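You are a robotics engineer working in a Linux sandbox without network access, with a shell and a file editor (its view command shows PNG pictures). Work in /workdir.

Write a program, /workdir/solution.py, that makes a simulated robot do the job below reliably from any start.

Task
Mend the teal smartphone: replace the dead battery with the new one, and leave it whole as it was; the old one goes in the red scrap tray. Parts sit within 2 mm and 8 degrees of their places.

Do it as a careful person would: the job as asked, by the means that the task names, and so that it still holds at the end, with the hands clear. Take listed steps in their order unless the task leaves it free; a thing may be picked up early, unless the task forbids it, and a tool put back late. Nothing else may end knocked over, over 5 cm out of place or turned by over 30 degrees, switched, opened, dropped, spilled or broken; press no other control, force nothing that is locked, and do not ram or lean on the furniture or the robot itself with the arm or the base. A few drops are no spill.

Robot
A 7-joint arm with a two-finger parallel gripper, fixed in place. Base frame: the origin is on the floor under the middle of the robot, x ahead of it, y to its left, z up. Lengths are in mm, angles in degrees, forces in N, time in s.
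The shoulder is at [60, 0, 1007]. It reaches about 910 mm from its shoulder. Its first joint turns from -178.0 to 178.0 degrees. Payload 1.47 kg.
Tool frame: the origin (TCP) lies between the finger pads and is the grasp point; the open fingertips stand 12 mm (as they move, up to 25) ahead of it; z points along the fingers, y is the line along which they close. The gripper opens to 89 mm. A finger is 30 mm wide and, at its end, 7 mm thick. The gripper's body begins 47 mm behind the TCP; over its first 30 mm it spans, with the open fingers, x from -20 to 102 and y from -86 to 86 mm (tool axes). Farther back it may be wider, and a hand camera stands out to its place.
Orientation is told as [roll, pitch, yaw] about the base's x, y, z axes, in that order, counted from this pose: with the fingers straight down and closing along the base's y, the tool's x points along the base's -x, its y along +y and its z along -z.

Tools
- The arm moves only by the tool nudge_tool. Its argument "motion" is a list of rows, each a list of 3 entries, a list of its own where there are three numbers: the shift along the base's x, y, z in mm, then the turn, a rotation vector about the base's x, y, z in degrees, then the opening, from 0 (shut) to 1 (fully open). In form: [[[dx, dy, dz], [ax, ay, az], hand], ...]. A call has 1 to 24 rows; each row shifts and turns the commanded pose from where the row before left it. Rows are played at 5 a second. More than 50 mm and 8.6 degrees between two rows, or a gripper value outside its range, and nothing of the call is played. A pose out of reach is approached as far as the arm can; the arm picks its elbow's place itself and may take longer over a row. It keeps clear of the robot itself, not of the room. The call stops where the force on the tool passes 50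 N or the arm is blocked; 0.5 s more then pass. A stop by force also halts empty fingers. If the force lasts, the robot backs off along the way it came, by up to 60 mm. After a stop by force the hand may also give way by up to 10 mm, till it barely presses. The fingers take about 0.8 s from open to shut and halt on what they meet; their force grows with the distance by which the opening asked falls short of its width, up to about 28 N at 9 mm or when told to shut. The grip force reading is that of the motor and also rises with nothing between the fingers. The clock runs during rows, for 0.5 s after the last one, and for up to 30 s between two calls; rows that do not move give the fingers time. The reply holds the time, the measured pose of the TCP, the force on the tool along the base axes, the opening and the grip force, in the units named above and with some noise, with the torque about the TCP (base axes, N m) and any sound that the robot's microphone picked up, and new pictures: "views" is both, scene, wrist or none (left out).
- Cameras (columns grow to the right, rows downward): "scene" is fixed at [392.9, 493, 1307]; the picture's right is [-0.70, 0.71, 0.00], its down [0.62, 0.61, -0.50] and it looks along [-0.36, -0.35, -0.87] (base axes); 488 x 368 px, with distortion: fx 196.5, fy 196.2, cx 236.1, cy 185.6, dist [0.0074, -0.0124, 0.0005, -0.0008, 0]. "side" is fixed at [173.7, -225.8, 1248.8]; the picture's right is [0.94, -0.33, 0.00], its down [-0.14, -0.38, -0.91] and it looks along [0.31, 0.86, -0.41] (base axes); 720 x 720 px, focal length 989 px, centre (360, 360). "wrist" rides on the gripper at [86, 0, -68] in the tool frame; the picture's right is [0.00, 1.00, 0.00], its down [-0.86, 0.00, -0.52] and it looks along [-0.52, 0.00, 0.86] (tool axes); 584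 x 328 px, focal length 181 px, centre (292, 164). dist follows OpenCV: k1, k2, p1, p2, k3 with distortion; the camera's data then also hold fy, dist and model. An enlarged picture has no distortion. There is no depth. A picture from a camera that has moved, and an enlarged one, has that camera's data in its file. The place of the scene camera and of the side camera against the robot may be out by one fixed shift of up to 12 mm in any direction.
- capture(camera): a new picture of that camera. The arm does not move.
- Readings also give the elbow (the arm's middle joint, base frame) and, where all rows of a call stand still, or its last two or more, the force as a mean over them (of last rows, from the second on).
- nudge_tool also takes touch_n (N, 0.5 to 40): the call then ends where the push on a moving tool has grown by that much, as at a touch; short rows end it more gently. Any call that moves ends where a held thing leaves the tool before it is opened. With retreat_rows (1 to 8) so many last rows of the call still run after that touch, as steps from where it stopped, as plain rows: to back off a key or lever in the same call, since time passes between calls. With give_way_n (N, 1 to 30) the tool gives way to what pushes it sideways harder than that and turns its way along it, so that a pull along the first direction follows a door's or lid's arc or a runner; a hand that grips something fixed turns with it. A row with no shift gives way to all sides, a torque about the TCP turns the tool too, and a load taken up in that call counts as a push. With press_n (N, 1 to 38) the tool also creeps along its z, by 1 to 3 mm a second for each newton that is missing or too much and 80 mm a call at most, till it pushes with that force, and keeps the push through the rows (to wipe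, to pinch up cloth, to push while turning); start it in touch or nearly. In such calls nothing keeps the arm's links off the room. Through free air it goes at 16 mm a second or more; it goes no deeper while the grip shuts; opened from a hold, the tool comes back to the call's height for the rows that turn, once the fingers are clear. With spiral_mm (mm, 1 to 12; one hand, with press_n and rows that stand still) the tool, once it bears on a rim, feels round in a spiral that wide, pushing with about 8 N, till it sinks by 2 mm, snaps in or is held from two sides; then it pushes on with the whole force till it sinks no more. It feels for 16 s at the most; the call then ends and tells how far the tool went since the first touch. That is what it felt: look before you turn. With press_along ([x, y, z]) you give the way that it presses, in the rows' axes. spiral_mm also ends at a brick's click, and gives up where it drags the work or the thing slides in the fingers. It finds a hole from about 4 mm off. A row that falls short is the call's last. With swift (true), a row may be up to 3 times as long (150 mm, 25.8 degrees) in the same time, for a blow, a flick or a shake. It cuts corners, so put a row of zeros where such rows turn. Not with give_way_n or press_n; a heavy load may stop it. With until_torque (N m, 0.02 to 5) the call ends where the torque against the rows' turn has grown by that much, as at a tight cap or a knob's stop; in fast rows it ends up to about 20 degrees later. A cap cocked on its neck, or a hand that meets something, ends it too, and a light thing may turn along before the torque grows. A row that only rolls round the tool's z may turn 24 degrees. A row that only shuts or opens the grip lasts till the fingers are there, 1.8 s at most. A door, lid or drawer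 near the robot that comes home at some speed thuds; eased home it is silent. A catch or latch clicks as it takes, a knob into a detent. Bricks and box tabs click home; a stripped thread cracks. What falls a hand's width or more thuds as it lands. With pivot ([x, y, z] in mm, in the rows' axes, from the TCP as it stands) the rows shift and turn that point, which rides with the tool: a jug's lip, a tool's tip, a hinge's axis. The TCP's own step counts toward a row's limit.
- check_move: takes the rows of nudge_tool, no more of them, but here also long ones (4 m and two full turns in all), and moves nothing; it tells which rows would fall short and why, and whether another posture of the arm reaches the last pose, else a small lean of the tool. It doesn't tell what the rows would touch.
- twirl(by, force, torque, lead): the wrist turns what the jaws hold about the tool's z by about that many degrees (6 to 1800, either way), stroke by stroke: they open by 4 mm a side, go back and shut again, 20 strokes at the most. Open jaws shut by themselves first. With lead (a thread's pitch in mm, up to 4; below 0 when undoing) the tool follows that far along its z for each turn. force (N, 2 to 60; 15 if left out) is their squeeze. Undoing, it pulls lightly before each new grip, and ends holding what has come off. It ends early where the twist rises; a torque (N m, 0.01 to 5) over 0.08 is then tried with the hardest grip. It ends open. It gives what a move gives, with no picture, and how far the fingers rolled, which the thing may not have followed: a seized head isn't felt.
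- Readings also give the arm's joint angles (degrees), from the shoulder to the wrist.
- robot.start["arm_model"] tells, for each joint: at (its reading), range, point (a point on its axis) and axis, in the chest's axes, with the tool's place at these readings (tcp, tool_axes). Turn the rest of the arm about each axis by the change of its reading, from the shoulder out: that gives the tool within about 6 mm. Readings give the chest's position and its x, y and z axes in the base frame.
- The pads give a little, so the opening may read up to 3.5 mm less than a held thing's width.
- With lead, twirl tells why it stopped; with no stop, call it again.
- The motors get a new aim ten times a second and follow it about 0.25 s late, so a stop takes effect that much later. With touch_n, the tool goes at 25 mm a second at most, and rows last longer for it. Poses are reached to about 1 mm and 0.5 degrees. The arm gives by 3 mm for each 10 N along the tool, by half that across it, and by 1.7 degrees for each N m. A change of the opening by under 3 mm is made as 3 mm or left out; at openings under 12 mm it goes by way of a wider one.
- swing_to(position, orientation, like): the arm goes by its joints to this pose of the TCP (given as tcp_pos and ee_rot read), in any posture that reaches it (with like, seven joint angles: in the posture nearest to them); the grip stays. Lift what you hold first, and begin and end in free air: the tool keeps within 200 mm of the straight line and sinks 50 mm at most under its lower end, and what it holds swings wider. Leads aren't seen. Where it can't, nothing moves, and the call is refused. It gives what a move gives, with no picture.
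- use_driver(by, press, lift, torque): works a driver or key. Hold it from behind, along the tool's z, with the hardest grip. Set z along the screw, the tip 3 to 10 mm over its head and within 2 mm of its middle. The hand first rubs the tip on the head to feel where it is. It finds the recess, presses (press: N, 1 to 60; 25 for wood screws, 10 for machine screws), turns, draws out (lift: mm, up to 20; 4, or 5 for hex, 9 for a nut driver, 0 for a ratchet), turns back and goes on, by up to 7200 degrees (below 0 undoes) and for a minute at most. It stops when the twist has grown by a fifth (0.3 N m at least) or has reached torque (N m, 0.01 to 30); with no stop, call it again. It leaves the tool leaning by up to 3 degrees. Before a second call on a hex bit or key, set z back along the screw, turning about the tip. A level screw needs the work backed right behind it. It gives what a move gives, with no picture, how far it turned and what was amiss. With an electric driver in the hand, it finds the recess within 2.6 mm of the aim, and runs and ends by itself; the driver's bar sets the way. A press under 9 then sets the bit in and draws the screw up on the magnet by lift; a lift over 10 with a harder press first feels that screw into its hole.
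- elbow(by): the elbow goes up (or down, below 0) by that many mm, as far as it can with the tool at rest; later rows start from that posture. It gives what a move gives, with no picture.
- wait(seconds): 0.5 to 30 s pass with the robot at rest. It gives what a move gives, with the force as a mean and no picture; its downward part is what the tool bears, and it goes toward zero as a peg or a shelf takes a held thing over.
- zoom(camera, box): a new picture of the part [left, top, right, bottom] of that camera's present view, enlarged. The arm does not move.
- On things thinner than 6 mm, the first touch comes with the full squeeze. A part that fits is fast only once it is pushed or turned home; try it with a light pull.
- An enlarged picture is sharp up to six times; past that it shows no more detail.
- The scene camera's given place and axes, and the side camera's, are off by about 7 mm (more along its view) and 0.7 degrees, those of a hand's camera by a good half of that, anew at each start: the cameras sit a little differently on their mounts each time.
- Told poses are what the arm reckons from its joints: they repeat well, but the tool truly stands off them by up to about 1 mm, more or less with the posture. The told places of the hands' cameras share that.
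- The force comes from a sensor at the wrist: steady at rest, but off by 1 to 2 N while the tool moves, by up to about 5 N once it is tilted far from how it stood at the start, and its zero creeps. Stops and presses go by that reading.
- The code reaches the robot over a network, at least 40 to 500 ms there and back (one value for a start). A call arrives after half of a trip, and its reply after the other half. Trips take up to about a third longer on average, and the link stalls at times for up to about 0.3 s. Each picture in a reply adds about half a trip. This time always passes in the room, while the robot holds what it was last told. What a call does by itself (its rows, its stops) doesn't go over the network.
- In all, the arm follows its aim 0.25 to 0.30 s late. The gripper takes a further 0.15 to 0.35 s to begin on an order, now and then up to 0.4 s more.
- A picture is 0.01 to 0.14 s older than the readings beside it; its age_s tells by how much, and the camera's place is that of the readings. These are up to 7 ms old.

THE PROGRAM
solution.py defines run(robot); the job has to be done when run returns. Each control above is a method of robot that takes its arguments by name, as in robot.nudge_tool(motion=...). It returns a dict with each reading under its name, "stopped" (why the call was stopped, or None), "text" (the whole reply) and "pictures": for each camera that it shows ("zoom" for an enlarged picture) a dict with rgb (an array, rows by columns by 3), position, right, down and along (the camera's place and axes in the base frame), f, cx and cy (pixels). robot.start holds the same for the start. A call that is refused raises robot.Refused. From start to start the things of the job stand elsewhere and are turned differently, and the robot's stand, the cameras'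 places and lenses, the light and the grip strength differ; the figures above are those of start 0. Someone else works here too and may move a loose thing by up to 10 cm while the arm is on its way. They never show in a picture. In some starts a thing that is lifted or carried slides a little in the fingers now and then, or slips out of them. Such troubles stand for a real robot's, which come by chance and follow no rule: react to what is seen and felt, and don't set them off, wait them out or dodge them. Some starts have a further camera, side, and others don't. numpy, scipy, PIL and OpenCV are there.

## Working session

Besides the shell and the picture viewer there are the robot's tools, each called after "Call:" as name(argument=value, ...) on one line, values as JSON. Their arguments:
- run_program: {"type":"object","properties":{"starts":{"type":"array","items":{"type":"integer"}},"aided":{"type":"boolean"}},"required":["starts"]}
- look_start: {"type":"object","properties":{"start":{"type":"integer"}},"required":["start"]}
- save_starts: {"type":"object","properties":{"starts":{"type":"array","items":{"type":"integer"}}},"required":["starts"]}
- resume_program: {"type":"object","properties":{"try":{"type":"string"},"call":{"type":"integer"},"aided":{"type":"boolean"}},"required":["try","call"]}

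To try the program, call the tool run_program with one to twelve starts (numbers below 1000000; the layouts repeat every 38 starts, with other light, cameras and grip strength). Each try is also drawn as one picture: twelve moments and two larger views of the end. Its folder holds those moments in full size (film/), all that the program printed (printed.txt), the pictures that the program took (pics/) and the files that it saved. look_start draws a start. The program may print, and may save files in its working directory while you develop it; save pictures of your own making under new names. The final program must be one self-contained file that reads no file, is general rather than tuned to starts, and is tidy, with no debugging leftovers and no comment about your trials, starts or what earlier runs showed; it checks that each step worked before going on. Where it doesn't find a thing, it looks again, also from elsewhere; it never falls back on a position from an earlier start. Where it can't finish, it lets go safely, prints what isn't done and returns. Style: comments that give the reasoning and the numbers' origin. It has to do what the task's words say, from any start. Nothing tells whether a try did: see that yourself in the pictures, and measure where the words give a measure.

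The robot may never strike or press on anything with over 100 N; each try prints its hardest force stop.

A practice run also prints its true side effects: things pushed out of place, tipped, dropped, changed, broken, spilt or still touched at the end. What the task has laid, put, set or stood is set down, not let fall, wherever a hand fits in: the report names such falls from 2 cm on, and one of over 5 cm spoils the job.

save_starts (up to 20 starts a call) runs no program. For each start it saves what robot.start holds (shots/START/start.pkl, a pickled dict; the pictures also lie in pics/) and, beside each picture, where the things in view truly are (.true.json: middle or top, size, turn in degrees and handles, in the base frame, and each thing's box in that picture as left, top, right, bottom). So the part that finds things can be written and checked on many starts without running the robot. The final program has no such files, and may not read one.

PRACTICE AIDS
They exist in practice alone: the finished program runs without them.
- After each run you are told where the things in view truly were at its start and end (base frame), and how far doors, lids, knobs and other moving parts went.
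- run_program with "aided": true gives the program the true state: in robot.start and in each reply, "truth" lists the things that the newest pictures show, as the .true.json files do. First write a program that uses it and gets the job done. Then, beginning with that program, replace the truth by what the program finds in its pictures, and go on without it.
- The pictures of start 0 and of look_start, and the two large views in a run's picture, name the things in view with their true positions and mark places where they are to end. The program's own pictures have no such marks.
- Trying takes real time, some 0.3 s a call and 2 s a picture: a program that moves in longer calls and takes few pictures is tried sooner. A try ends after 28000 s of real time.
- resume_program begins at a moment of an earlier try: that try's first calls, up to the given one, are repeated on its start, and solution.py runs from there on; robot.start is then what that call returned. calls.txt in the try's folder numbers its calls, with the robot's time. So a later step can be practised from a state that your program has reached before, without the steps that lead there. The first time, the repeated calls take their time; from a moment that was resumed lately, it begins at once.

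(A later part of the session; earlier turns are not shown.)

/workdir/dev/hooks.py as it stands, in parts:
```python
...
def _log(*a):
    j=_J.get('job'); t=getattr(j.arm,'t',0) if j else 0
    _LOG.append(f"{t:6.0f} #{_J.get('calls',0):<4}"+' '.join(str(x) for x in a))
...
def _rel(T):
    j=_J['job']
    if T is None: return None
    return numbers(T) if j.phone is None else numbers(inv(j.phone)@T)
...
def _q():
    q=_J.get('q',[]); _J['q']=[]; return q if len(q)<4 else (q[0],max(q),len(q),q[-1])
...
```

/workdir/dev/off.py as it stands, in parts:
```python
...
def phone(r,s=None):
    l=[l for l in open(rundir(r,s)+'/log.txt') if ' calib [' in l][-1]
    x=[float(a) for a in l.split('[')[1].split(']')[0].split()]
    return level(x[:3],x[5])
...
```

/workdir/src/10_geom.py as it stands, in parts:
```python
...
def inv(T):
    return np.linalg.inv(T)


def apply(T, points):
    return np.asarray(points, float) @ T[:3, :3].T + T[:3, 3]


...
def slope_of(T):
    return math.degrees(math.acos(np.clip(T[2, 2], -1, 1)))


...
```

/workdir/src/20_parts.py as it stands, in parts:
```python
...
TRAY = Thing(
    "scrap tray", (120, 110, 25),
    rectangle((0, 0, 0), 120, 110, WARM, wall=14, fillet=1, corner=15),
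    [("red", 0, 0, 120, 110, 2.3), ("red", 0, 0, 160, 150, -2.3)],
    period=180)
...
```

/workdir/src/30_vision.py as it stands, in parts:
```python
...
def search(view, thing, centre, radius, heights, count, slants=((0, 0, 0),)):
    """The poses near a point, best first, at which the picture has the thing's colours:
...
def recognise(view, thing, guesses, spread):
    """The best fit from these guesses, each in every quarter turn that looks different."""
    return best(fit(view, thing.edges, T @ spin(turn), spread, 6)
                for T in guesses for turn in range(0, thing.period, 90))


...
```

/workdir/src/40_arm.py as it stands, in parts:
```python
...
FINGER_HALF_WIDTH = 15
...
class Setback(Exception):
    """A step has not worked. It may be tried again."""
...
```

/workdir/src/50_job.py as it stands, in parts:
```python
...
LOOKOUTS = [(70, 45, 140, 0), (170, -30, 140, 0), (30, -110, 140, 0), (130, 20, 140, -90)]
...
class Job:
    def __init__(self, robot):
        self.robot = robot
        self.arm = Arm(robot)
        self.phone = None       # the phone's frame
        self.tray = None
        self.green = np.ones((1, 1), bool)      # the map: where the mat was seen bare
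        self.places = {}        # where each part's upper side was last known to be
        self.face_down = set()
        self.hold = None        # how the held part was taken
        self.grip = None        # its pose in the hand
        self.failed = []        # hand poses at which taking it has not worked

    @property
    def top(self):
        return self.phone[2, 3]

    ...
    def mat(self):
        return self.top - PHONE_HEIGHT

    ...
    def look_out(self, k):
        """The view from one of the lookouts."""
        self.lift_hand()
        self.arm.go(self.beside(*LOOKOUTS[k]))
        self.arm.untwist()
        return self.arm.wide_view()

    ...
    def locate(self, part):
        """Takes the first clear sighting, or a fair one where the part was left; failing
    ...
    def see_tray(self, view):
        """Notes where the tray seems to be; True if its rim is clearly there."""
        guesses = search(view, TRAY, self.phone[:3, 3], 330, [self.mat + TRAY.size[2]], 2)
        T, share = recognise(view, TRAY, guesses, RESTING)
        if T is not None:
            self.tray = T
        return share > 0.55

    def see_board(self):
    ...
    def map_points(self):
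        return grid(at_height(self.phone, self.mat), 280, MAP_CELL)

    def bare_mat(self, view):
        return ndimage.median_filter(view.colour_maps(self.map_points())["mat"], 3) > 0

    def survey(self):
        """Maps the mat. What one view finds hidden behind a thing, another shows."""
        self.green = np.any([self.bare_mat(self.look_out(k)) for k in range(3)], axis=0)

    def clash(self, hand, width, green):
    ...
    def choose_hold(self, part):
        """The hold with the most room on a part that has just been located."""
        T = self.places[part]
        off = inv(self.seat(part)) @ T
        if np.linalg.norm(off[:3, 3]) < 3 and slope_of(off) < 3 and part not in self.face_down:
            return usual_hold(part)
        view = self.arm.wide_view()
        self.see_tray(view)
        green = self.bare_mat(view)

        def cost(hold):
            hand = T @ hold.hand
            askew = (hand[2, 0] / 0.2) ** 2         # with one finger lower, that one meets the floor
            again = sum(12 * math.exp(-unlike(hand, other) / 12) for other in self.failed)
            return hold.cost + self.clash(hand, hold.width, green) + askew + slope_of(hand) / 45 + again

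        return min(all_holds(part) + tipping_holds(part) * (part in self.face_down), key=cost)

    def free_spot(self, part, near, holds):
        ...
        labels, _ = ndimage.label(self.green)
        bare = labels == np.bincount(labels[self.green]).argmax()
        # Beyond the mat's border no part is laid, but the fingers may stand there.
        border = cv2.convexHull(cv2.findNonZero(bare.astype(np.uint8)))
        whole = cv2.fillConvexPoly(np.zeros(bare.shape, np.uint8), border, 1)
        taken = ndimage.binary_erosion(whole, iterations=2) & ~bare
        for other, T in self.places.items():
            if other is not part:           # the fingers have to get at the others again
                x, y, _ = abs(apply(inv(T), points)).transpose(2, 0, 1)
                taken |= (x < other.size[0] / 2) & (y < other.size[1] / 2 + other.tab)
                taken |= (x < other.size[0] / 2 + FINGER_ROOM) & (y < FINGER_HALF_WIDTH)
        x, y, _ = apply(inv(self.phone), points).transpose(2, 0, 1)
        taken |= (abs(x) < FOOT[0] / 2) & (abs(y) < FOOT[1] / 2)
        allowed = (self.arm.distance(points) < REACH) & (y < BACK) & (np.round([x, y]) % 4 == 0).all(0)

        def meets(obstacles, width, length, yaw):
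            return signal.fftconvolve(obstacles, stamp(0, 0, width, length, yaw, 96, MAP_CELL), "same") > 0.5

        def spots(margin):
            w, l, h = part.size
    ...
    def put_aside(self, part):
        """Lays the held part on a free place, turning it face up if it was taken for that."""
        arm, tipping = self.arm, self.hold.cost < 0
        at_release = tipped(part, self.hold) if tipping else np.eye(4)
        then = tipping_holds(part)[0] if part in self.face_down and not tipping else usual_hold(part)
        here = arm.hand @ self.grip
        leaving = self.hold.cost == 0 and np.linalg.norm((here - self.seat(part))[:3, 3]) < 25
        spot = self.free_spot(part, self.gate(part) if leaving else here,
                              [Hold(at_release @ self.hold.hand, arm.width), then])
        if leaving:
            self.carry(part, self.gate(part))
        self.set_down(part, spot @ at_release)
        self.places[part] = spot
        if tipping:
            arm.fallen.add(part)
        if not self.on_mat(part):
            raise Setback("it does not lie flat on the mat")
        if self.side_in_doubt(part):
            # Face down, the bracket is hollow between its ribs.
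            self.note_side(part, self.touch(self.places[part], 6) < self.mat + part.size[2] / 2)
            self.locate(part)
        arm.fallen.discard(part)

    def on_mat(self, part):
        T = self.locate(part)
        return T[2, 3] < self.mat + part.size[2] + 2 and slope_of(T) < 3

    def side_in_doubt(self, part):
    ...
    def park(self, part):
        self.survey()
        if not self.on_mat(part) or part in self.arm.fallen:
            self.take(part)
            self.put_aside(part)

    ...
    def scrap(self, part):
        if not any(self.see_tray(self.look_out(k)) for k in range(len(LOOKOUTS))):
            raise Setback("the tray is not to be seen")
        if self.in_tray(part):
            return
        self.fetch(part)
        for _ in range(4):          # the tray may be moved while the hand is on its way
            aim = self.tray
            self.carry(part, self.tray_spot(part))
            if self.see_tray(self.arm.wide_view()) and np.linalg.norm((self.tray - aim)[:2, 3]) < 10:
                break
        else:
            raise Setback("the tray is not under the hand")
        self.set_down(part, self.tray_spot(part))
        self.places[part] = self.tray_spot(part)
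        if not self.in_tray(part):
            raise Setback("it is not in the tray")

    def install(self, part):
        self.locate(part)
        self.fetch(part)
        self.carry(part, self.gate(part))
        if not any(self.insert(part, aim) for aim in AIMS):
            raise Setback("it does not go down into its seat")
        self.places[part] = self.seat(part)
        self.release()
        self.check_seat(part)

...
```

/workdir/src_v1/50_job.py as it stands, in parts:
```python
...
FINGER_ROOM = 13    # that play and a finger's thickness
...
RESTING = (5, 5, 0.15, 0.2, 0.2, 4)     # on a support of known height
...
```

```bash
cd /workdir && cat dev/hooks.py dev/slips.py dev/build.sh dev/slipbuild.sh dev/lg.sh; dev/lg.sh 31 14 | tail -60
```

```text
# ===================== development hooks =====================
import functools, sys, time, pickle
np.set_printoptions(precision=2, suppress=True, linewidth=200)
_LOG=[]; _J={}; _BRIEF=[]
_print=print
def _log(*a):
    j=_J.get('job'); t=getattr(j.arm,'t',0) if j else 0
    _LOG.append(f"{t:6.0f} #{_J.get('calls',0):<4}"+' '.join(str(x) for x in a))
def print(*a):
    _log('>>',*a)
    if not str(a[0]).startswith('Done'): _BRIEF.append(' '.join(map(str,a)))
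def _rel(T):
    j=_J['job']
    if T is None: return None
    return numbers(T) if j.phone is None else numbers(inv(j.phone)@T)
def _tr(p):
    t=_J.get('truth',{}).get({'cover':'smartphone cover'}.get(p.name,p.name)); j=_J['job']
    return '' if not t else f"T{apply(inv(j.phone),t['centre']).round().astype(int).tolist()} y{wrap(t['yaw']-45):.0f} t{t.get('tilt',0)}"
class _Proxy:
    def __init__(s,r): s._r=r; s.start=r.start; s.Refused=r.Refused
    def __getattr__(s,n):
        f=getattr(s._r,n)
        def g(**k):
            r=f(**k); _J['calls']=_J.get('calls',0)+1
            if 't' in r: _J['job'].arm.t=r['t']
            if 'elbow' in r: _J.setdefault('joints',[]).append(f"{_J['calls']} {n} {r['tcp_pos']} {r['ee_rot']} {r['joint angles']} {r['elbow']}")
            if r.get('heard'): _log('heard',r['heard'])
            if r.get('stopped') and 'as was asked' not in str(r['stopped']): _log('STOP',r['stopped'])
            if 'out of reach' in r.get('text',''): _log('REACH',[l for l in r['text'].split('\n') if 'out of reach' in l][0][:300],r['joint angles'],r['tcp_pos'],r['ee_rot'])
            if r.get('truth'):
                t=r['truth']; t=t.get('things',t) if isinstance(t,dict) else t
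                for x in t: _J.setdefault('truth',{})[x['name']]=x
            return r
        return g
def _wrap(cls,name,after):
    f=getattr(cls,name)
    @functools.wraps(f)
    def g(self,*a,**k):
        r=f(self,*a,**k); after(self,r,*a,**k); return r
    setattr(cls,name,g)
_fit=fit
def fit(view,edges,guess,spread,reach=4.0):
    T,q=_fit(view,edges,guess,spread,reach); _J.setdefault('q',[]).append(round(float(q),2)); return T,q
def _q():
    q=_J.get('q',[]); _J['q']=[]; return q if len(q)<4 else (q[0],max(q),len(q),q[-1])
_VIEWS=[]
def _keep(arm,v,*a): _VIEWS.append((_J['calls'],arm.hand.copy(),v.pose.copy(),arm.gains.copy()))
_wrap(Arm,'close_view',_keep); _wrap(Arm,'wide_view',_keep)
_wrap(Job,'spot_phone',lambda j,r:_log('spot',None if r is None else numbers(r),_q()))
_wrap(Job,'find_phone',lambda j,r:_log('gains',j.arm.gains))
_wrap(Job,'calibrate',lambda j,r:_log('calib',numbers(j.phone),'cam',numbers(inv(pose((0,86,68),(148.85,0,0)))@j.arm.camera),_q()))
_wrap(Job,'touch',lambda j,r,T,d:_log('touch',round(r-T[2,3],2),'F',j.arm.force-j.arm.tare))
_wrap(Job,'sight',lambda j,r,p,g:_log('sight',p.name,_rel(r[0]),'q%.2f'%r[1],'DOWN'*r[2],'n',len(_J.pop('q',[])),_tr(p)))
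_wrap(Job,'see_tray',lambda j,r,*a:_log('tray',r,_rel(j.tray),_q()))
_wrap(Job,'free_spot',lambda j,r,p,*a:_log('spot for',p.name,_rel(r)))
_wrap(Job,'see_grip',lambda j,r,p:_log('grip',p.name,numbers(j.hold.hand@j.grip),_q(),j.arm.gap))
_wrap(Job,'take',lambda j,r,p:_log('picked',p.name,numbers(j.hold.hand@j.grip),j.arm.gap))
_wrap(Job,'choose_hold',lambda j,r,p:r.cost and _log('HOLD',p.name,'turn',r.turn,numbers(spin(-r.turn)@r.hand)[[1,3]].round(),'cost %.1f'%r.cost,'slope %.0f'%slope_of(j.places[p]@r.hand)))
_wrap(Job,'see_board',lambda j,r:_log('board',_rel(r),_q()))
_wrap(Job,'release',lambda j,r:_log('released'))
_wrap(Arm,'settle',lambda a,r,g,t:_log('  settle',numbers(inv(g)@a.hand),'F',a.force))
_play=Arm.play
def _p(self,steps,**o):
    r=_play(self,steps,**o)
    if sys._getframe(1).f_code.co_name=='push':
        j=_J['job']; _log('    push',_rel(self.hand@j.grip if self.held else self.hand)[[0,1,2,5]],'F',(self.force-self.tare)@j.phone[:3,:3])
    if sys._getframe(1).f_code.co_name=='settle' and _J.get('verbose'):
        _log('    st',numbers(inv(sys._getframe(1).f_locals['goal'])@self.hand))
    return r
Arm.play=_p
_J['verbose']=False
_ls=least_squares
def least_squares(f,x,**k):
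    r=_ls(f,x,**k); _log('ba max',abs(r.fun).max().round(1),'rms',r.fun.std().round(2),r.fun.round(1) if _J.get('verbose') else ''); return r
_init=Job.__init__
def _i(self,robot): _J['job']=self; _init(self,robot)
Job.__init__=_i
_run=run
def run(robot):
    t0=time.process_time()
    try: _run(_Proxy(robot))
    finally:
        open('log.txt','w').write('\n'.join(_LOG)+'\n'); open('joints.txt','w').write('\n'.join(_J['joints'])+'\n'); pickle.dump(_VIEWS,open('views.pkl','wb'))
        _print(' | '.join(_BRIEF)[:700],'cpu %.0f'%(time.process_time()-t0))

# ===== practice only: let go of parts on the way, to exercise the recovery =====
import random
_S={'left':None,'n':0,'hit':set()}
_take=Job.take
def _t(self,part):
    _S['left']=None; _take(self,part)
    rng=_S.setdefault('rng',random.Random(str(self.robot.start['joint angles'])+SEED))
    seated=np.linalg.norm((self.places[part]-self.seat(part))[:3,3])<5
    key=(part.name,_J['step'])
    if key not in _S['hit'] and _S['n']<MOST:
        _S['hit'].add(key)
        if rng.random()<CHANCE: _S['left']=rng.uniform(*(OUT if seated else IN)); _S['way']='out' if seated else 'in'
Job.take=_t
_persist=Job.persist
def _ps(self,what,*a): _J['step']=what; return _persist(self,what,*a)
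Job.persist=_ps
_play2=Arm.play
def _p2(self,steps,**o):
    if not(self.held and _S['left'] is not None and not o): return _play2(self,steps,**o) if sys._getframe(1).f_code.co_name!='push' else _pushlog(self,steps,**o)
    j=_J['job']; at=(self.hand@j.grip)[:3,3].copy(); seat=j.seat(self.held)[:2,3]
    for k,(d,w) in enumerate(steps):
        for f in np.linspace(.1,1,10):
            r=np.linalg.norm((at+f*np.array(d))[:2]-seat)
            if (r>_S['left'] if _S['way']=='out' else r<_S['left']):
                _S['left']=None; _S['n']+=1; part=self.held
                _play2(self,list(steps[:k])+[(f*np.array(d),f*np.array(w))])
                _log('DROP',part.name,_S['way'],_rel(self.hand@j.grip).round()); _BRIEF.append(f'[drop {part.name[:7]} {_S["way"]} {r:.0f}]')
                j.robot.nudge_tool(motion=[[[0,0,0],[0,0,0],min(1,(self.width+8)/FULL_GAP)]]*3)
                return _play2(self,[STILL]*3)
        at+=d
    return _play2(self,steps,**o)
def _pushlog(self,steps,**o):
    r=_play2(self,steps,**o); j=_J['job']; _log('    push',_rel(self.hand@j.grip if self.held else self.hand)[[0,1,2,5]],'F',(self.force-self.tare)@j.phone[:3,:3]); return r
Arm.play=_p2
#!/bin/sh
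cd /workdir
cat src/*.py > solution.py
[ "$1" = final ] || cat dev/hooks.py >> solution.py
python3 -m py_compile solution.py
#!/bin/sh
# slipbuild.sh seed chance most lo hi
cd /workdir
cat src/*.py dev/hooks.py > solution.py
echo "SEED='$1'; CHANCE=$2; MOST=$3; OUT=IN=($4,$5)" >> solution.py
cat dev/slips.py >> solution.py
python3 -m py_compile solution.py
#!/bin/sh
# lg.sh run start [from to]
d=$(ls -d /workdir/runs/$(printf %03d $1)_start$2)
grep -v -E ' st \[|settle|ba max|  push|board|released|heard|touch' $d/log.txt | awk -v a=${3:-0} -v b=${4:-99999} '$1>=a && $1<=b' | cut -c1-170
    98 #81  grip coil plate [ 0.08 -0.17 -0.   -0.02  0.11 -0.05] [0.85] 48.1
   109 #90  sight coil plate [  59.99 -123.26  -33.01    0.06    0.01   15.27] q0.99  n 2 T[60, -124, -36] y15 t0
   109 #90  >> Done: take out the coil plate
   117 #98  sight connector bracket [-0.31 26.54 -1.78  0.    0.   -0.05] q0.89  n 2 T[0, 26, -4] y0 t0
   136 #116 picked connector bracket [-0.18 -0.35 -0.27 -0.2  -0.08  0.29] 35.9
   136 #116 spot for connector bracket [-100.   -28.   -34.5   -0.    -0.  -165. ]
   143 #119 grip connector bracket [-0.12 -0.68 -0.05 -0.48 -0.1   0.23] (0.71, 0.71, 31, 0.0) 35.9
   168 #133 sight connector bracket [ -99.9   -28.23  -34.48    0.      0.01 -164.97] q1.00  n 2 T[-100, -28, -37] y-165 t0
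   168 #133 >> Done: take out the connector bracket
   175 #136 tray True [-154.77   59.54  -14.     -0.      0.      0.18] (1.0, 1.0, 4, 0.03)
   177 #138 sight dead battery [  0.31 -12.98  -3.53  -0.03   0.02  -0.23] q0.81  n 2 T[0, -6, -6] y0 t0
   188 #147 picked dead battery [-0.07 -0.07 -0.52 -0.13 -0.28 -0.14] 42.1
   193 #150 tray True [-148.23   59.47  -13.97    0.      0.     -0.02] (0.63, 0.63, 4, 0.42)
   194 #152 grip dead battery [ 0.07 -0.7  -0.55  0.29 -0.16 -0.13] [0.84] 42.1
   205 #161 sight dead battery [-154.49   59.41  -30.41    0.01   -0.02  -89.77] q0.96  n 2 T[-148, 60, -33] y-90 t0
   205 #161 >> Done: put the dead battery in the scrap tray
   213 #168 sight new battery [ -94.25 -112.63  -22.38    0.08    0.01   21.13] q0.97  n 18 T[-97, -107, -25] y21 t0
   213 #169 tray False [-257.3  -206.88  -14.     -0.      0.     68.99] (0.05, 0.08, 4, 0.08)
   226 #177 picked new battery [-0.07 -0.4   0.03 -0.02 -0.2   0.02] 42.1
   230 #182 grip new battery [ 0.13 -0.23  0.31 -0.1  -0.11 -0.08] [0.91] 42.1
   250 #200 sight new battery [ -0.16 -12.6   -3.53  -0.08   0.01   0.23] q0.96  n 2 T[0, -6, -6] y0 t0
   259 #207 >> Done: fit the new battery
   268 #212 sight connector bracket [ -99.9   -28.49  -34.47    0.      0.01 -165.03] q1.00  n 2 T[-100, -28, -37] y-165 t0
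   268 #213 tray False [-136.86   37.87  -14.     -0.     -0.    123.9 ] (0.03, 0.14, 4, 0.14)
   268 #213 HOLD connector bracket turn 0 [14.  0.] cost 3.5 slope 0
   286 #226 picked connector bracket [-0.09 -0.06  0.06 -0.1   0.4   0.06] 35.9
   286 #226 spot for connector bracket [-104.   -32.   -34.5   -0.    -0.  -150. ]
   302 #237 sight connector bracket [-103.58  -31.78  -34.48    0.      0.01 -150.06] q1.00  n 2 T[-104, -32, -37] y-150 t0
   302 #238 tray False [-248.76 -203.08  -14.      0.      0.    123.23] (0.01, 0.08, 4, 0.06)
   318 #252 picked connector bracket [ 0.24 -0.09 -0.07 -0.1  -0.08 -0.02] 35.9
   325 #257 grip connector bracket [ 0.15 -0.46 -0.18 -0.13 -0.07 -0.04] [0.84] 35.9
   356 #283 sight connector bracket [ 0.14 26.34 -1.78  0.    0.   -0.22] q0.89  n 2 T[0, 26, -4] y0 t0
   366 #290 >> Done: refit the connector bracket
   370 #294 sight coil plate [  60.02 -123.6   -33.03    0.1     0.03   15.24] q1.00  n 2 T[60, -124, -36] y15 t0
   370 #295 tray False [-164.79 -279.76  -13.99   -0.01    0.01    1.89] (0.03, 0.27, 4, 0.22)
   389 #310 picked coil plate [ 0.23  0.    0.12  0.   -0.29 -0.07] 48.1
   393 #315 grip coil plate [ 0.08 -0.41  0.04 -0.01 -0.27  0.05] (0.76, 0.76, 31, 0.21) 48.1
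   416 #335 sight coil plate [  0.29 -11.81  -1.9    0.02   0.    -0.61] q0.78  n 48 T[0, -13, -5] y0 t0
   428 #342 >> Done: refit the coil plate
   433 #346 sight cover [-200.47  -99.69  -30.88   -0.14   -0.02   -0.12] q0.90  n 2 T[-201, -100, -35] y0 t0
   433 #347 tray False [-304.66 -127.9   -14.     -0.      0.     33.7 ] [0.08, 0.01]
   433 #347 HOLD cover turn 0 [28.  0.] cost 3.2 slope 0
   446 #356 picked cover [ 0.53 -0.12 -0.35  0.16 -0.12 -0.23] 58.9
   446 #356 >> Setback (refit the cover): there is no free place on the mat
   446 #356 >> Setback (refit the cover): there is no free place on the mat
   446 #356 >> Setback (refit the cover): there is no free place on the mat
   446 #356 >> Setback (refit the cover): there is no free place on the mat
   446 #356 >> Setback (refit the cover): there is no free place on the mat
   446 #356 >> Setback (refit the cover): there is no free place on the mat
   446 #356 >> Setback (refit the cover): there is no free place on the mat
   446 #356 >> Setback (refit the cover): there is no free place on the mat
   446 #356 >> Not done: refit the cover
   446 #356 >> Setback (stand clear): there is no free place on the mat
   446 #356 >> Setback (stand clear): there is no free place on the mat
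   446 #356 >> Setback (stand clear): there is no free place on the mat
   446 #356 >> Setback (stand clear): there is no free place on the mat
   446 #356 >> Setback (stand clear): there is no free place on the mat
   446 #356 >> Setback (stand clear): there is no free place on the mat
   446 #356 >> Setback (stand clear): there is no free place on the mat
   446 #356 >> Setback (stand clear): there is no free place on the mat
```

```bash
cd /workdir && cat dev/off.py; ls runs | tail -8; ls runs/031_start14 | head -20; nproc; free -g
```

```text
import sys,time,json,pickle,glob
from PIL import Image
for f in ('10_geom','20_parts','30_vision','40_arm','45_holds','50_job'): exec(open(f'/workdir/src/{f}.py').read())
np.set_printoptions(precision=2, suppress=True, linewidth=200)
def rundir(r,s=None): return sorted(glob.glob(f'/workdir/runs/{r:03d}_start{"*" if s is None else s}'))[0]
def views(r,s=None):
    d=rundir(r,s); out={}
    fs=[f for f in sorted(glob.glob(d+'/pics/*.png'),key=lambda f:int(f.split('/')[-1].split('_')[0])) if '/000_' not in f and 'scene' not in f and 'side' not in f]
    for f,(n,hand,at,gains) in zip(fs,pickle.load(open(d+'/views.pkl','rb'))):
        f=[f]
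        c=json.load(open(f[0].replace('.png','.json'))); c['rgb']=np.array(Image.open(f[0]).convert('RGB'))
        v=View(c,at,gains); v.hand=hand; v.file=f[0]; out[n]=v
    return out
def phone(r,s=None):
    l=[l for l in open(rundir(r,s)+'/log.txt') if ' calib [' in l][-1]
    x=[float(a) for a in l.split('[')[1].split(']')[0].split()]
    return level(x[:3],x[5])
def project(v,P):
    p=apply(inv(v.pose),P); return p[:,:2]/p[:,2:]*v.focal+v.centre
def draw(v,edges,T,scale=1,reach=1.5,gain=1):
    im=cv2.resize(np.clip(v.rgb*gain,0,255).astype(np.uint8),None,fx=scale,fy=scale)
    p,m,al,_=silhouette(edges,T,v.eye); px=np.linalg.norm(p-v.eye,axis=1).mean()/v.focal
    off,st=match(v,p,m,al,edges[:,7:],reach,px)
    for q,q2,o,s in zip(project(v,p)*scale,project(v,p+off[:,None]*m)*scale,off,st):
        ok=s>7 and abs(o)<max(.3,px)
        cv2.circle(im,(int(q[0]),int(q[1])),1,(0,255,0) if ok else (255,0,255),-1)
        if not ok and s>7: cv2.circle(im,(int(q2[0]),int(q2[1])),1,(255,255,0),-1)
    return im,off,st
def save(ims,n=2,f='/workdir/pics/a.png'):
    ims=list(ims)
    while len(ims)%n: ims.append(ims[0]*0)
    Image.fromarray(np.vstack([np.hstack(ims[i:i+n]) for i in range(0,len(ims),n)])).save(f)
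def sides(v,T,e,reach):
    p,m,al,_=silhouette(e,T,v.eye); px=np.linalg.norm(p-v.eye,axis=1).mean()/v.focal
    off,st=match(v,p,m,al,e[:,7:],reach,px); out=(e[:,3:5]@T[:3,:2].T); off=off/(m*out).sum(1)
    r=[]
    for n in ((-1,0),(1,0),(0,1),(0,-1)):
        k=(e[:,3]==n[0])&(e[:,4]==n[1])
        if k.any(): r.append(f'{np.median((e[k,:2]@np.abs(n))+off[k]*sum(n)):6.2f}({np.median(st[k]):3.0f})')
    return ' '.join(r)
def events(kind,part,runs):
    """(run, start, call, numbers) of the log lines of that kind."""
    for r in runs:
        for d in sorted(glob.glob(f'/workdir/runs/{r:03d}_start*')):
            s=int(d.split('start')[-1])
            for l in open(d+'/log.txt'):
                if f' {kind} {part} [' in l:
                    yield r,s,int(l.split('#')[1].split()[0]),np.array(l.split('[')[1].split(']')[0].split(),float)
_V={}
def view(r,s,n):
    if (r,s) not in _V: _V.clear(); _V[r,s]=views(r,s)
    return _V[r,s][n]
028_start8
028_start9
029_start0
030_start0
031_start0
031_start14
031_start3
031_start8
calls.txt
film
film.png
joints.txt
log.txt
pics
printed.txt
solution.py
views.pkl
2
               total        used        free      shared  buff/cache   available
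Mem:               3           0           3           0           0           3
Swap:              0           0           0
```

```bash
cd /workdir && dev/lg.sh 31 3 | grep -n -E "bracket|Setback" | cut -c1-170; echo; dev/lg.sh 31 8 | grep -v tray | cut -c1-150 | sed -n 1,75p
```

```text
18:   130 #106 sight connector bracket [-0.56 26.8  -1.78 -0.01  0.    0.15] q0.92  n 2 T[0, 27, -3] y0 t0
19:   142 #115 picked connector bracket [-0.15  0.2  -0.47 -0.31  0.   -0.02] 36.0
20:   142 #115 spot for connector bracket [-168.  -144.   -34.5   -0.    -0.  -165. ]
21:   150 #119 grip connector bracket [-0.37  0.51 -0.33 -0.49  0.01 -0.07] (0.71, 0.74, 31, 0.03) 36.0
22:   176 #133 sight connector bracket [-168.25 -144.35  -34.48   -0.      0.01 -165.15] q1.00  n 2 T[-169, -144, -36] y-165 t0
23:   176 #133 >> Done: take out the connector bracket
37:   296 #222 sight connector bracket [-168.34 -144.27  -34.46   -0.01    0.03 -164.94] q1.00  n 2 T[-169, -144, -36] y-165 t0
39:   312 #235 picked connector bracket [-0.32  0.11  0.24  0.18 -0.   -0.1 ] 36.0
40:   319 #240 grip connector bracket [-0.23  1.2   0.3  -0.02 -0.05 -0.32] (0.79, 0.82, 31, 0.42) 36.0
41:   319 #240 >> Setback (refit the connector bracket): it sits askew in the fingers
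42:   319 #240 spot for connector bracket [-168.  -144.   -34.5   -0.    -0.  -165. ]
43:   326 #243 grip connector bracket [-0.31  1.81  0.24 -0.01 -0.03 -0.32] (0.68, 0.68, 31, 0.03) 36.0
44:   352 #257 sight connector bracket [-168.71 -143.59  -34.48   -0.      0.01 -165.13] q1.00  n 2 T[-169, -143, -36] y-165 t0
45:   366 #263 sight connector bracket [-168.55 -143.84  -34.47   -0.01    0.03 -165.12] q1.00  n 2 T[-169, -143, -36] y-165 t0
47:   386 #282 picked connector bracket [-0.7  -0.03 -0.26  0.28 -0.09 -0.23] 36.0
48:   394 #287 grip connector bracket [-0.42  0.03 -0.45  0.47 -0.13 -0.36] (0.68, 0.87, 31, 0.13) 36.0
49:   428 #314 sight connector bracket [-0.39 26.8  -1.77 -0.01 -0.   -0.15] q0.92  n 2 T[0, 27, -3] y0 t0
50:   438 #321 >> Done: refit the connector bracket

     1 #5   spot None (0.25, 0.33, 36, 0.1)
     9 #9   spot [320.77 473.62 763.72   0.     0.    44.8 ] (1.0, 1.0, 12, 0.02)
    18 #14  gains [1.48 1.55 1.57]
    18 #14  >> Done: find the phone
    41 #29  calib [317.89 474.01 778.74   0.     0.    45.08] cam [ -2.16   2.03 -10.21  -0.09   0.31   0.38] (1.0, 1.0, 45, 0.9)
    41 #29  >> Done: calibrate the hand camera
    54 #39  sight cover [ 0.21 -0.14  0.09 -0.13 -0.    0.06] q0.92  n 2 T[0, 0, -4] y0 t0
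    67 #47  picked cover [ 0.68 -0.1  -0.13 -0.03 -0.2  -0.06] 59.2
    67 #47  spot for cover [ 108. -100.  -31.    0.    0.   -0.]
    73 #51  grip cover [ 0.29 -0.18 -0.27  0.06 -0.25  0.  ] [0.98] 59.2
    86 #60  sight cover [109.26 -99.44 -31.    -0.    -0.02   0.1 ] q0.98  n 2 T[110, -100, -35] y0 t0
    86 #60  >> Done: take off the cover
    98 #69  sight coil plate [ -0.07 -12.22  -1.93   0.06  -0.01  -0.03] q0.75  n 58 T[0, -13, -5] y0 t0
   113 #77  picked coil plate [ 0.19 -0.22 -0.27 -0.04  0.09 -0.15] 48.0
   113 #77  spot for coil plate [104.   4. -33.   0.   0.  -0.]
   118 #81  grip coil plate [ 0.27 -0.52 -0.25  0.26  0.09  0.1 ] [0.85] 48.0
   132 #90  sight coil plate [104.14   4.64 -33.04   0.09   0.     0.29] q0.93  n 2 T[104, 5, -36] y0 t0
   132 #90  >> Done: take out the coil plate
   143 #99  sight connector bracket [-0.09 27.16 -1.78 -0.   -0.    0.03] q0.92  n 2 T[0, 27, -4] y0 t0
   154 #106 picked connector bracket [ 0.26  0.12 -0.37 -0.1  -0.26 -0.04] 36.0
   154 #106 spot for connector bracket [-80.  -44.  -34.5  -0.   -0.  -90. ]
   161 #110 grip connector bracket [ 0.21 -0.23 -0.17 -0.37 -0.28 -0.16] (0.68, 0.71, 31, 0.0) 36.0
   178 #120 sight connector bracket [-79.98 -44.68 -34.49   0.01  -0.01 -90.24] q1.00  n 2 T[-81, -44, -37] y-90 t0
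   178 #120 >> Done: take out the connector bracket
   189 #127 sight dead battery [  0.13 -12.53  -3.6   -0.03   0.02  -0.01] q0.81  n 2 T[0, -6, -6] y0 t0
   200 #133 picked dead battery [ 0.18 -0.36 -0.28 -0.23 -0.28  0.07] 42.0
   204 #135 STOP stopped in row 6: the held thing left the tool; the commanded pose is now the measured one
   219 #144 sight dead battery [-65.65   6.02 -29.68  -0.47 -12.15   2.14] q0.85  n 74 T[-66, 12, -32] y2 t12
   219 #145 HOLD dead battery turn 270 [13.  0.] cost 3.2 slope 12
   236 #152 picked dead battery [ 0.2   0.7  -0.07 -0.11 -0.24  0.01] 70.8
   236 #152 spot for dead battery [ -80.  -124.   -34.4   -0.    -0.   -90. ]
   240 #155 STOP stopped in row 6: the held thing left the tool; the commanded pose is now the measured one
   261 #165 sight dead battery [-87.29 -55.3  -30.01   2.19  -6.57 -31.06] q0.73  n 284 T[-83, -49, -32] y-31 t7
   274 #169 sight dead battery [-211.82   91.7   -10.4     0.      0.     92.92] q0.00  n 138 T[-83, -49, -32] y-31 t7
   285 #172 sight dead battery [-280.24 -155.16  -10.4     0.      0.     26.92] q0.00  n 142 T[-83, -49, -32] y-31 t7
   299 #175 sight dead battery [-314.88   97.68  -34.4     0.      0.    -81.08] q0.00  n 142 T[-83, -49, -32] y-31 t7
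   326 #184 sight dead battery [-87.65 -55.58 -30.75   1.77  -6.38 -31.13] q0.80  n 144 T[-83, -49, -32] y-31 t7
   339 #192 picked dead battery [-0.88 -0.02 -0.09 -0.05  0.38 -0.21] 42.0
   345 #197 grip dead battery [ 0.27  0.15 -0.3   0.86  0.1   0.1 ] [0.84] 42.0
   359 #206 sight dead battery [-152.56   59.76  -30.42    0.03   -0.01  -89.78] q0.83  n 2 T[-146, 60, -33] y-90 t0
   369 #213 sight new battery [-199.35  -83.69  -22.02    0.1    -0.07  -19.16] q0.97  n 18 T[-198, -78, -25] y-19 t0
   384 #222 picked new battery [ 0.01  0.02 -0.2   0.01 -0.05  0.12] 42.0
   390 #227 grip new battery [ 0.32 -0.61 -0.2   0.05 -0.28  0.12] [0.86] 42.0
   418 #249 sight new battery [ -0.12 -12.69  -3.59  -0.05   0.    -0.05] q0.93  n 2 T[0, -6, -6] y0 t0
   429 #256 >> Done: fit the new battery
   437 #260 sight connector bracket [-79.19 -45.09 -34.49   0.01  -0.01 -90.23] q1.00  n 2 T[-80, -45, -37] y-90 t0
   456 #273 picked connector bracket [-0.1  -0.03 -0.38  0.11  0.08  0.2 ] 36.0
   463 #278 grip connector bracket [ 0.32 -0.25 -0.34 -0.07  0.06  0.13] [0.95] 36.0
   504 #308 sight connector bracket [ 0.4  26.78 -1.79 -0.   -0.    0.05] q0.92  n 2 T[0, 27, -4] y0 t0
   515 #315 >> Done: refit the connector bracket
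   520 #319 sight coil plate [104.41   4.46 -32.99   0.12  -0.     0.19] q0.91  n 2 T[104, 5, -36] y0 t0
   538 #331 picked coil plate [-0.07 -0.22 -0.23  0.02  0.3  -0.33] 48.0
   539 #332 STOP stopped in row 3: the held thing left the tool; the commanded pose is now the measured one
   539 #332 >> Setback (refit the coil plate): it slipped out of the fingers
   544 #336 sight coil plate [105.34   4.39 -33.05   0.09   0.01  -0.03] q0.93  n 2 T[105, 5, -36] y0 t0
   562 #348 picked coil plate [-0.03 -0.11 -0.3   0.29 -0.19  0.06] 48.0
   566 #353 grip coil plate [ 0.26 -0.51 -0.37  0.38 -0.25  0.03] (0.71, 0.72, 31, 0.24) 48.0
   593 #372 sight coil plate [ -0.34 -12.55  -1.92   0.02   0.01  -0.12] q0.86  n 2 T[-1, -12, -5] y0 t0
   605 #379 >> Done: refit the coil plate
   610 #383 sight cover [109.15 -99.66 -30.95  -0.11  -0.01   0.15] q0.99  n 2 T[110, -100, -35] y0 t0
   627 #394 picked cover [ 0.16  0.52  0.13 -0.01 -0.21  0.03] 59.2
   634 #400 grip cover [ 0.3   0.29  0.2   0.12 -0.18  0.07] [0.96] 59.2
   667 #424 sight cover [ 0.22  0.18  0.02 -0.01 -0.    0.06] q0.91  n 2 T[0, 0, -4] y0 t0
   678 #430 >> Done: refit the cover
   679 #431 >> Done: stand clear
```

```bash
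cd /workdir && python3 - <<'E'
import re
p='src/50_job.py'; s=open(p).read()
def rep(a,b):
    global s
    assert s.count(a)==1,(s.count(a),a)
    s=s.replace(a,b)
rep('''        """Notes where the tray seems to be; True if its rim is clearly there."""
        guesses = search(view, TRAY, self.phone[:3, 3], 330, [self.mat + TRAY.size[2]], 2)
        T, share = recognise(view, TRAY, guesses, RESTING)
        if T is not None:
            self.tray = T
        return share > 0.55
''','''        """Notes where the tray is if a third of its rim shows; True if over half of it does."""
        guesses = search(view, TRAY, self.phone[:3, 3], 330, [self.mat + TRAY.size[2]], 2)
        T, share = recognise(view, TRAY, guesses, RESTING)
        if share > 0.33:
            self.tray = T
        return share > 0.55
''')
rep('''        """Maps the mat. What one view finds hidden behind a thing, another shows."""
        self.green = np.any([self.bare_mat(self.look_out(k)) for k in range(3)], axis=0)
''','''        """Maps the mat: what one view finds hidden behind a thing, another shows.
        True if the tray was seen too."""
        views = [self.look_out(k) for k in range(3)]
        self.green = np.any([self.bare_mat(view) for view in views], axis=0)
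        return any(self.see_tray(view) for view in views)

    def footprint(self, part, T, margin=0):
        x, y, _ = apply(inv(T), self.map_points()).transpose(2, 0, 1)
        w, l, _ = np.add(part.size, (2 * margin, 2 * margin + part.tab, 0))
        return (abs(x) < w / 2) & (abs(y - part.tab / 2) < l / 2)
''')
rep('''                x, y, _ = abs(apply(inv(T), points)).transpose(2, 0, 1)
                taken |= (x < other.size[0] / 2) & (y < other.size[1] / 2 + other.tab)
                taken |= (x < other.size[0] / 2 + FINGER_ROOM) & (y < FINGER_HALF_WIDTH)
''','''                x, y, _ = abs(apply(inv(T), points)).transpose(2, 0, 1)
                taken |= self.footprint(other, T)
                taken |= (x < other.size[0] / 2 + FINGER_ROOM) & (y < FINGER_HALF_WIDTH)
''')
rep('''        self.failed = []

    def carry''','''        self.failed = []
        if self.on_mat(part):
            self.green |= self.footprint(part, T, 4)

    def carry''')
rep('''        if not self.on_mat(part):
            raise Setback("it does not lie flat on the mat")
''','''        self.locate(part)
        if not self.on_mat(part):
            raise Setback("it does not lie flat on the mat")
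''')
rep('''        T = self.locate(part)
        return T[2, 3] < self.mat + part.size[2] + 2 and slope_of(T) < 3
''','''        T = self.places[part]
        return T[2, 3] < self.mat + part.size[2] + 2 and slope_of(T) < 3
''')
rep('''        self.survey()
        if not self.on_mat(part) or part in self.arm.fallen:
''','''        self.survey()
        self.locate(part)
        if not self.on_mat(part) or part in self.arm.fallen:
''')
rep('''        if not any(self.see_tray(self.look_out(k)) for k in range(len(LOOKOUTS))):
            raise Setback("the tray is not to be seen")
''','''        if not (self.survey() or self.see_tray(self.look_out(3))):
            raise Setback("the tray is not to be seen")
''')
rep('''    def install(self, part):
        self.locate(part)
''','''    def install(self, part):
        self.survey()
        self.locate(part)
''')
open(p,'w').write(s)
E
grep -n "tray" runs/031_start*/log.txt | grep -v ">>" | cut -c1-150 | awk '{print}' | head -40
```

```text
runs/031_start0/log.txt:37:   201 #132 tray True [-154.11   59.21  -14.      0.01   -0.01   -0.29] (1.0, 1.0, 4, 0.23)
runs/031_start0/log.txt:42:   222 #146 tray True [-146.53   59.1   -14.01   -0.     -0.02   -0.02] (0.63, 0.63, 4, 0.36)
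runs/031_start0/log.txt:48:   246 #165 tray False [-304.26 -124.82  -14.     -0.      0.   -170.18] (0.04, 0.12, 4, 0.06)
runs/031_start0/log.txt:69:   314 #212 tray False [-304.26 -124.82  -14.     -0.      0.   -170.18] []
runs/031_start0/log.txt:93:   386 #259 tray False [-154.18   33.5   -14.     -0.01   -0.01    0.1 ] (0.29, 0.4, 4, 0.21)
runs/031_start0/log.txt:101:   420 #281 tray False [-281.81 -170.45  -14.      0.     -0.     21.23] [0.03, 0.01]
runs/031_start0/log.txt:123:   494 #333 tray False [-176.18 -281.39  -13.99   -0.01    0.01    0.28] (0.01, 0.29, 4, 0.19)
runs/031_start14/log.txt:37:   175 #136 tray True [-154.77   59.54  -14.     -0.      0.      0.18] (1.0, 1.0, 4, 0.03)
runs/031_start14/log.txt:42:   193 #150 tray True [-148.23   59.47  -13.97    0.      0.     -0.02] (0.63, 0.63, 4, 0.42)
runs/031_start14/log.txt:48:   213 #169 tray False [-257.3  -206.88  -14.     -0.      0.     68.99] (0.05, 0.08, 4, 0.08)
runs/031_start14/log.txt:66:   268 #213 tray False [-136.86   37.87  -14.     -0.     -0.    123.9 ] (0.03, 0.14, 4, 0.14)
runs/031_start14/log.txt:74:   302 #238 tray False [-248.76 -203.08  -14.      0.      0.    123.23] (0.01, 0.08, 4, 0.06)
runs/031_start14/log.txt:99:   370 #295 tray False [-164.79 -279.76  -13.99   -0.01    0.01    1.89] (0.03, 0.27, 4, 0.22)
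runs/031_start14/log.txt:121:   433 #347 tray False [-304.66 -127.9   -14.     -0.      0.     33.7 ] [0.08, 0.01]
runs/031_start3/log.txt:37:   182 #136 tray True [-154.49   59.44  -14.      0.01   -0.     -0.06] (1.0, 1.0, 4, 0.35)
runs/031_start3/log.txt:42:   209 #153 tray True [-147.     58.76  -13.96   -0.     -0.01    0.19] (0.63, 0.63, 4, 0.36)
runs/031_start3/log.txt:48:   231 #172 tray False [-257.2  -208.24  -14.     -0.      0.     56.6 ] (0.37, 0.37, 4, 0.04)
runs/031_start3/log.txt:70:   296 #223 tray False [-257.2  -208.24  -14.     -0.      0.     56.6 ] []
runs/031_start3/log.txt:82:   366 #264 tray False [-257.2  -208.24  -14.     -0.      0.     56.6 ] []
runs/031_start3/log.txt:107:   443 #326 tray False [-197.68 -243.86  -14.     -0.      0.01   91.47] (0.33, 0.33, 4, 0.0)
runs/031_start3/log.txt:129:   507 #377 tray False [-270.5  -188.18  -14.     -0.     -0.    131.48] (0.13, 0.13, 4, 0.06)
runs/031_start8/log.txt:38:   187 #125 tray True [-154.37   58.9   -14.      0.01   -0.     -0.53] (1.0, 1.0, 4, 0.04)
runs/031_start8/log.txt:45:   209 #139 tray True [-154.77   59.47  -13.99    0.      0.     -0.16] (1.0, 1.0, 4, 0.08)
runs/031_start8/log.txt:47:   219 #145 tray True [-154.77   59.54  -13.99   -0.01   -0.      0.1 ] (0.91, 0.91, 4, 0.15)
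runs/031_start8/log.txt:55:   248 #159 tray True [-154.26   59.58  -13.99    0.     -0.     -0.35] (1.0, 1.0, 4, 0.05)
runs/031_start8/log.txt:61:   326 #185 tray True [-155.02   59.58  -13.98    0.03    0.02   -0.07] (0.65, 0.65, 4, 0.27)
runs/031_start8/log.txt:65:   343 #195 tray True [-146.82   59.42  -13.96   -0.01   -0.      0.02] (0.63, 0.63, 4, 0.42)
runs/031_start8/log.txt:71:   369 #214 tray False [-267.76 -189.95  -14.     -0.      0.     48.87] [0.24, 0.24]
runs/031_start8/log.txt:91:   437 #261 tray False [-129.97   57.9   -14.     -0.01   -0.    179.21] (0.0, 0.27, 4, 0.27)
runs/031_start8/log.txt:114:   520 #320 tray False [-155.8  -216.26  -14.      0.      0.    177.05] (0.0, 0.26, 4, 0.26)
runs/031_start8/log.txt:121:   544 #337 tray False [-141.24 -219.25  -14.01   -0.02   -0.03   88.25] (0.06, 0.44, 4, 0.26)
runs/031_start8/log.txt:142:   610 #384 tray False [-138.45 -240.38  -14.     -0.01    0.     91.61] (0.27, 0.27, 4, 0.1)
```

```bash
cd /workdir && python3 - <<'E'
p='src/50_job.py'; s=open(p).read()
def rep(a,b):
    global s
    assert s.count(a)==1,(s.count(a),a)
    s=s.replace(a,b)
rep('''        """Notes where the tray is if a third of its rim shows; True if over half of it does."""
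        guesses = search(view, TRAY, self.phone[:3, 3], 330, [self.mat + TRAY.size[2]], 2)
        T, share = recognise(view, TRAY, guesses, RESTING)
        if share > 0.33:
            self.tray = T
        return share > 0.55
''','''        """Notes where the tray is, if over half of its rim shows."""
        guesses = search(view, TRAY, self.phone[:3, 3], 330, [self.mat + TRAY.size[2]], 2)
        T, share = recognise(view, TRAY, guesses + [self.tray] * (self.tray is not None), RESTING)
        if share > 0.55:
            self.tray = T
        return share > 0.55
''')
open(p,'w').write(s)
p='dev/hooks.py'; s=open(p).read()
rep("lambda j,r,*a:_log('tray',r,_rel(j.tray),_q())","lambda j,r,*a:(r or _q()) and r and _log('tray',r,_rel(j.tray),_q())")
open(p,'w').write(s)
E
dev/slipbuild.sh a 0.45 3 25 75
```

```text
(no output)
```

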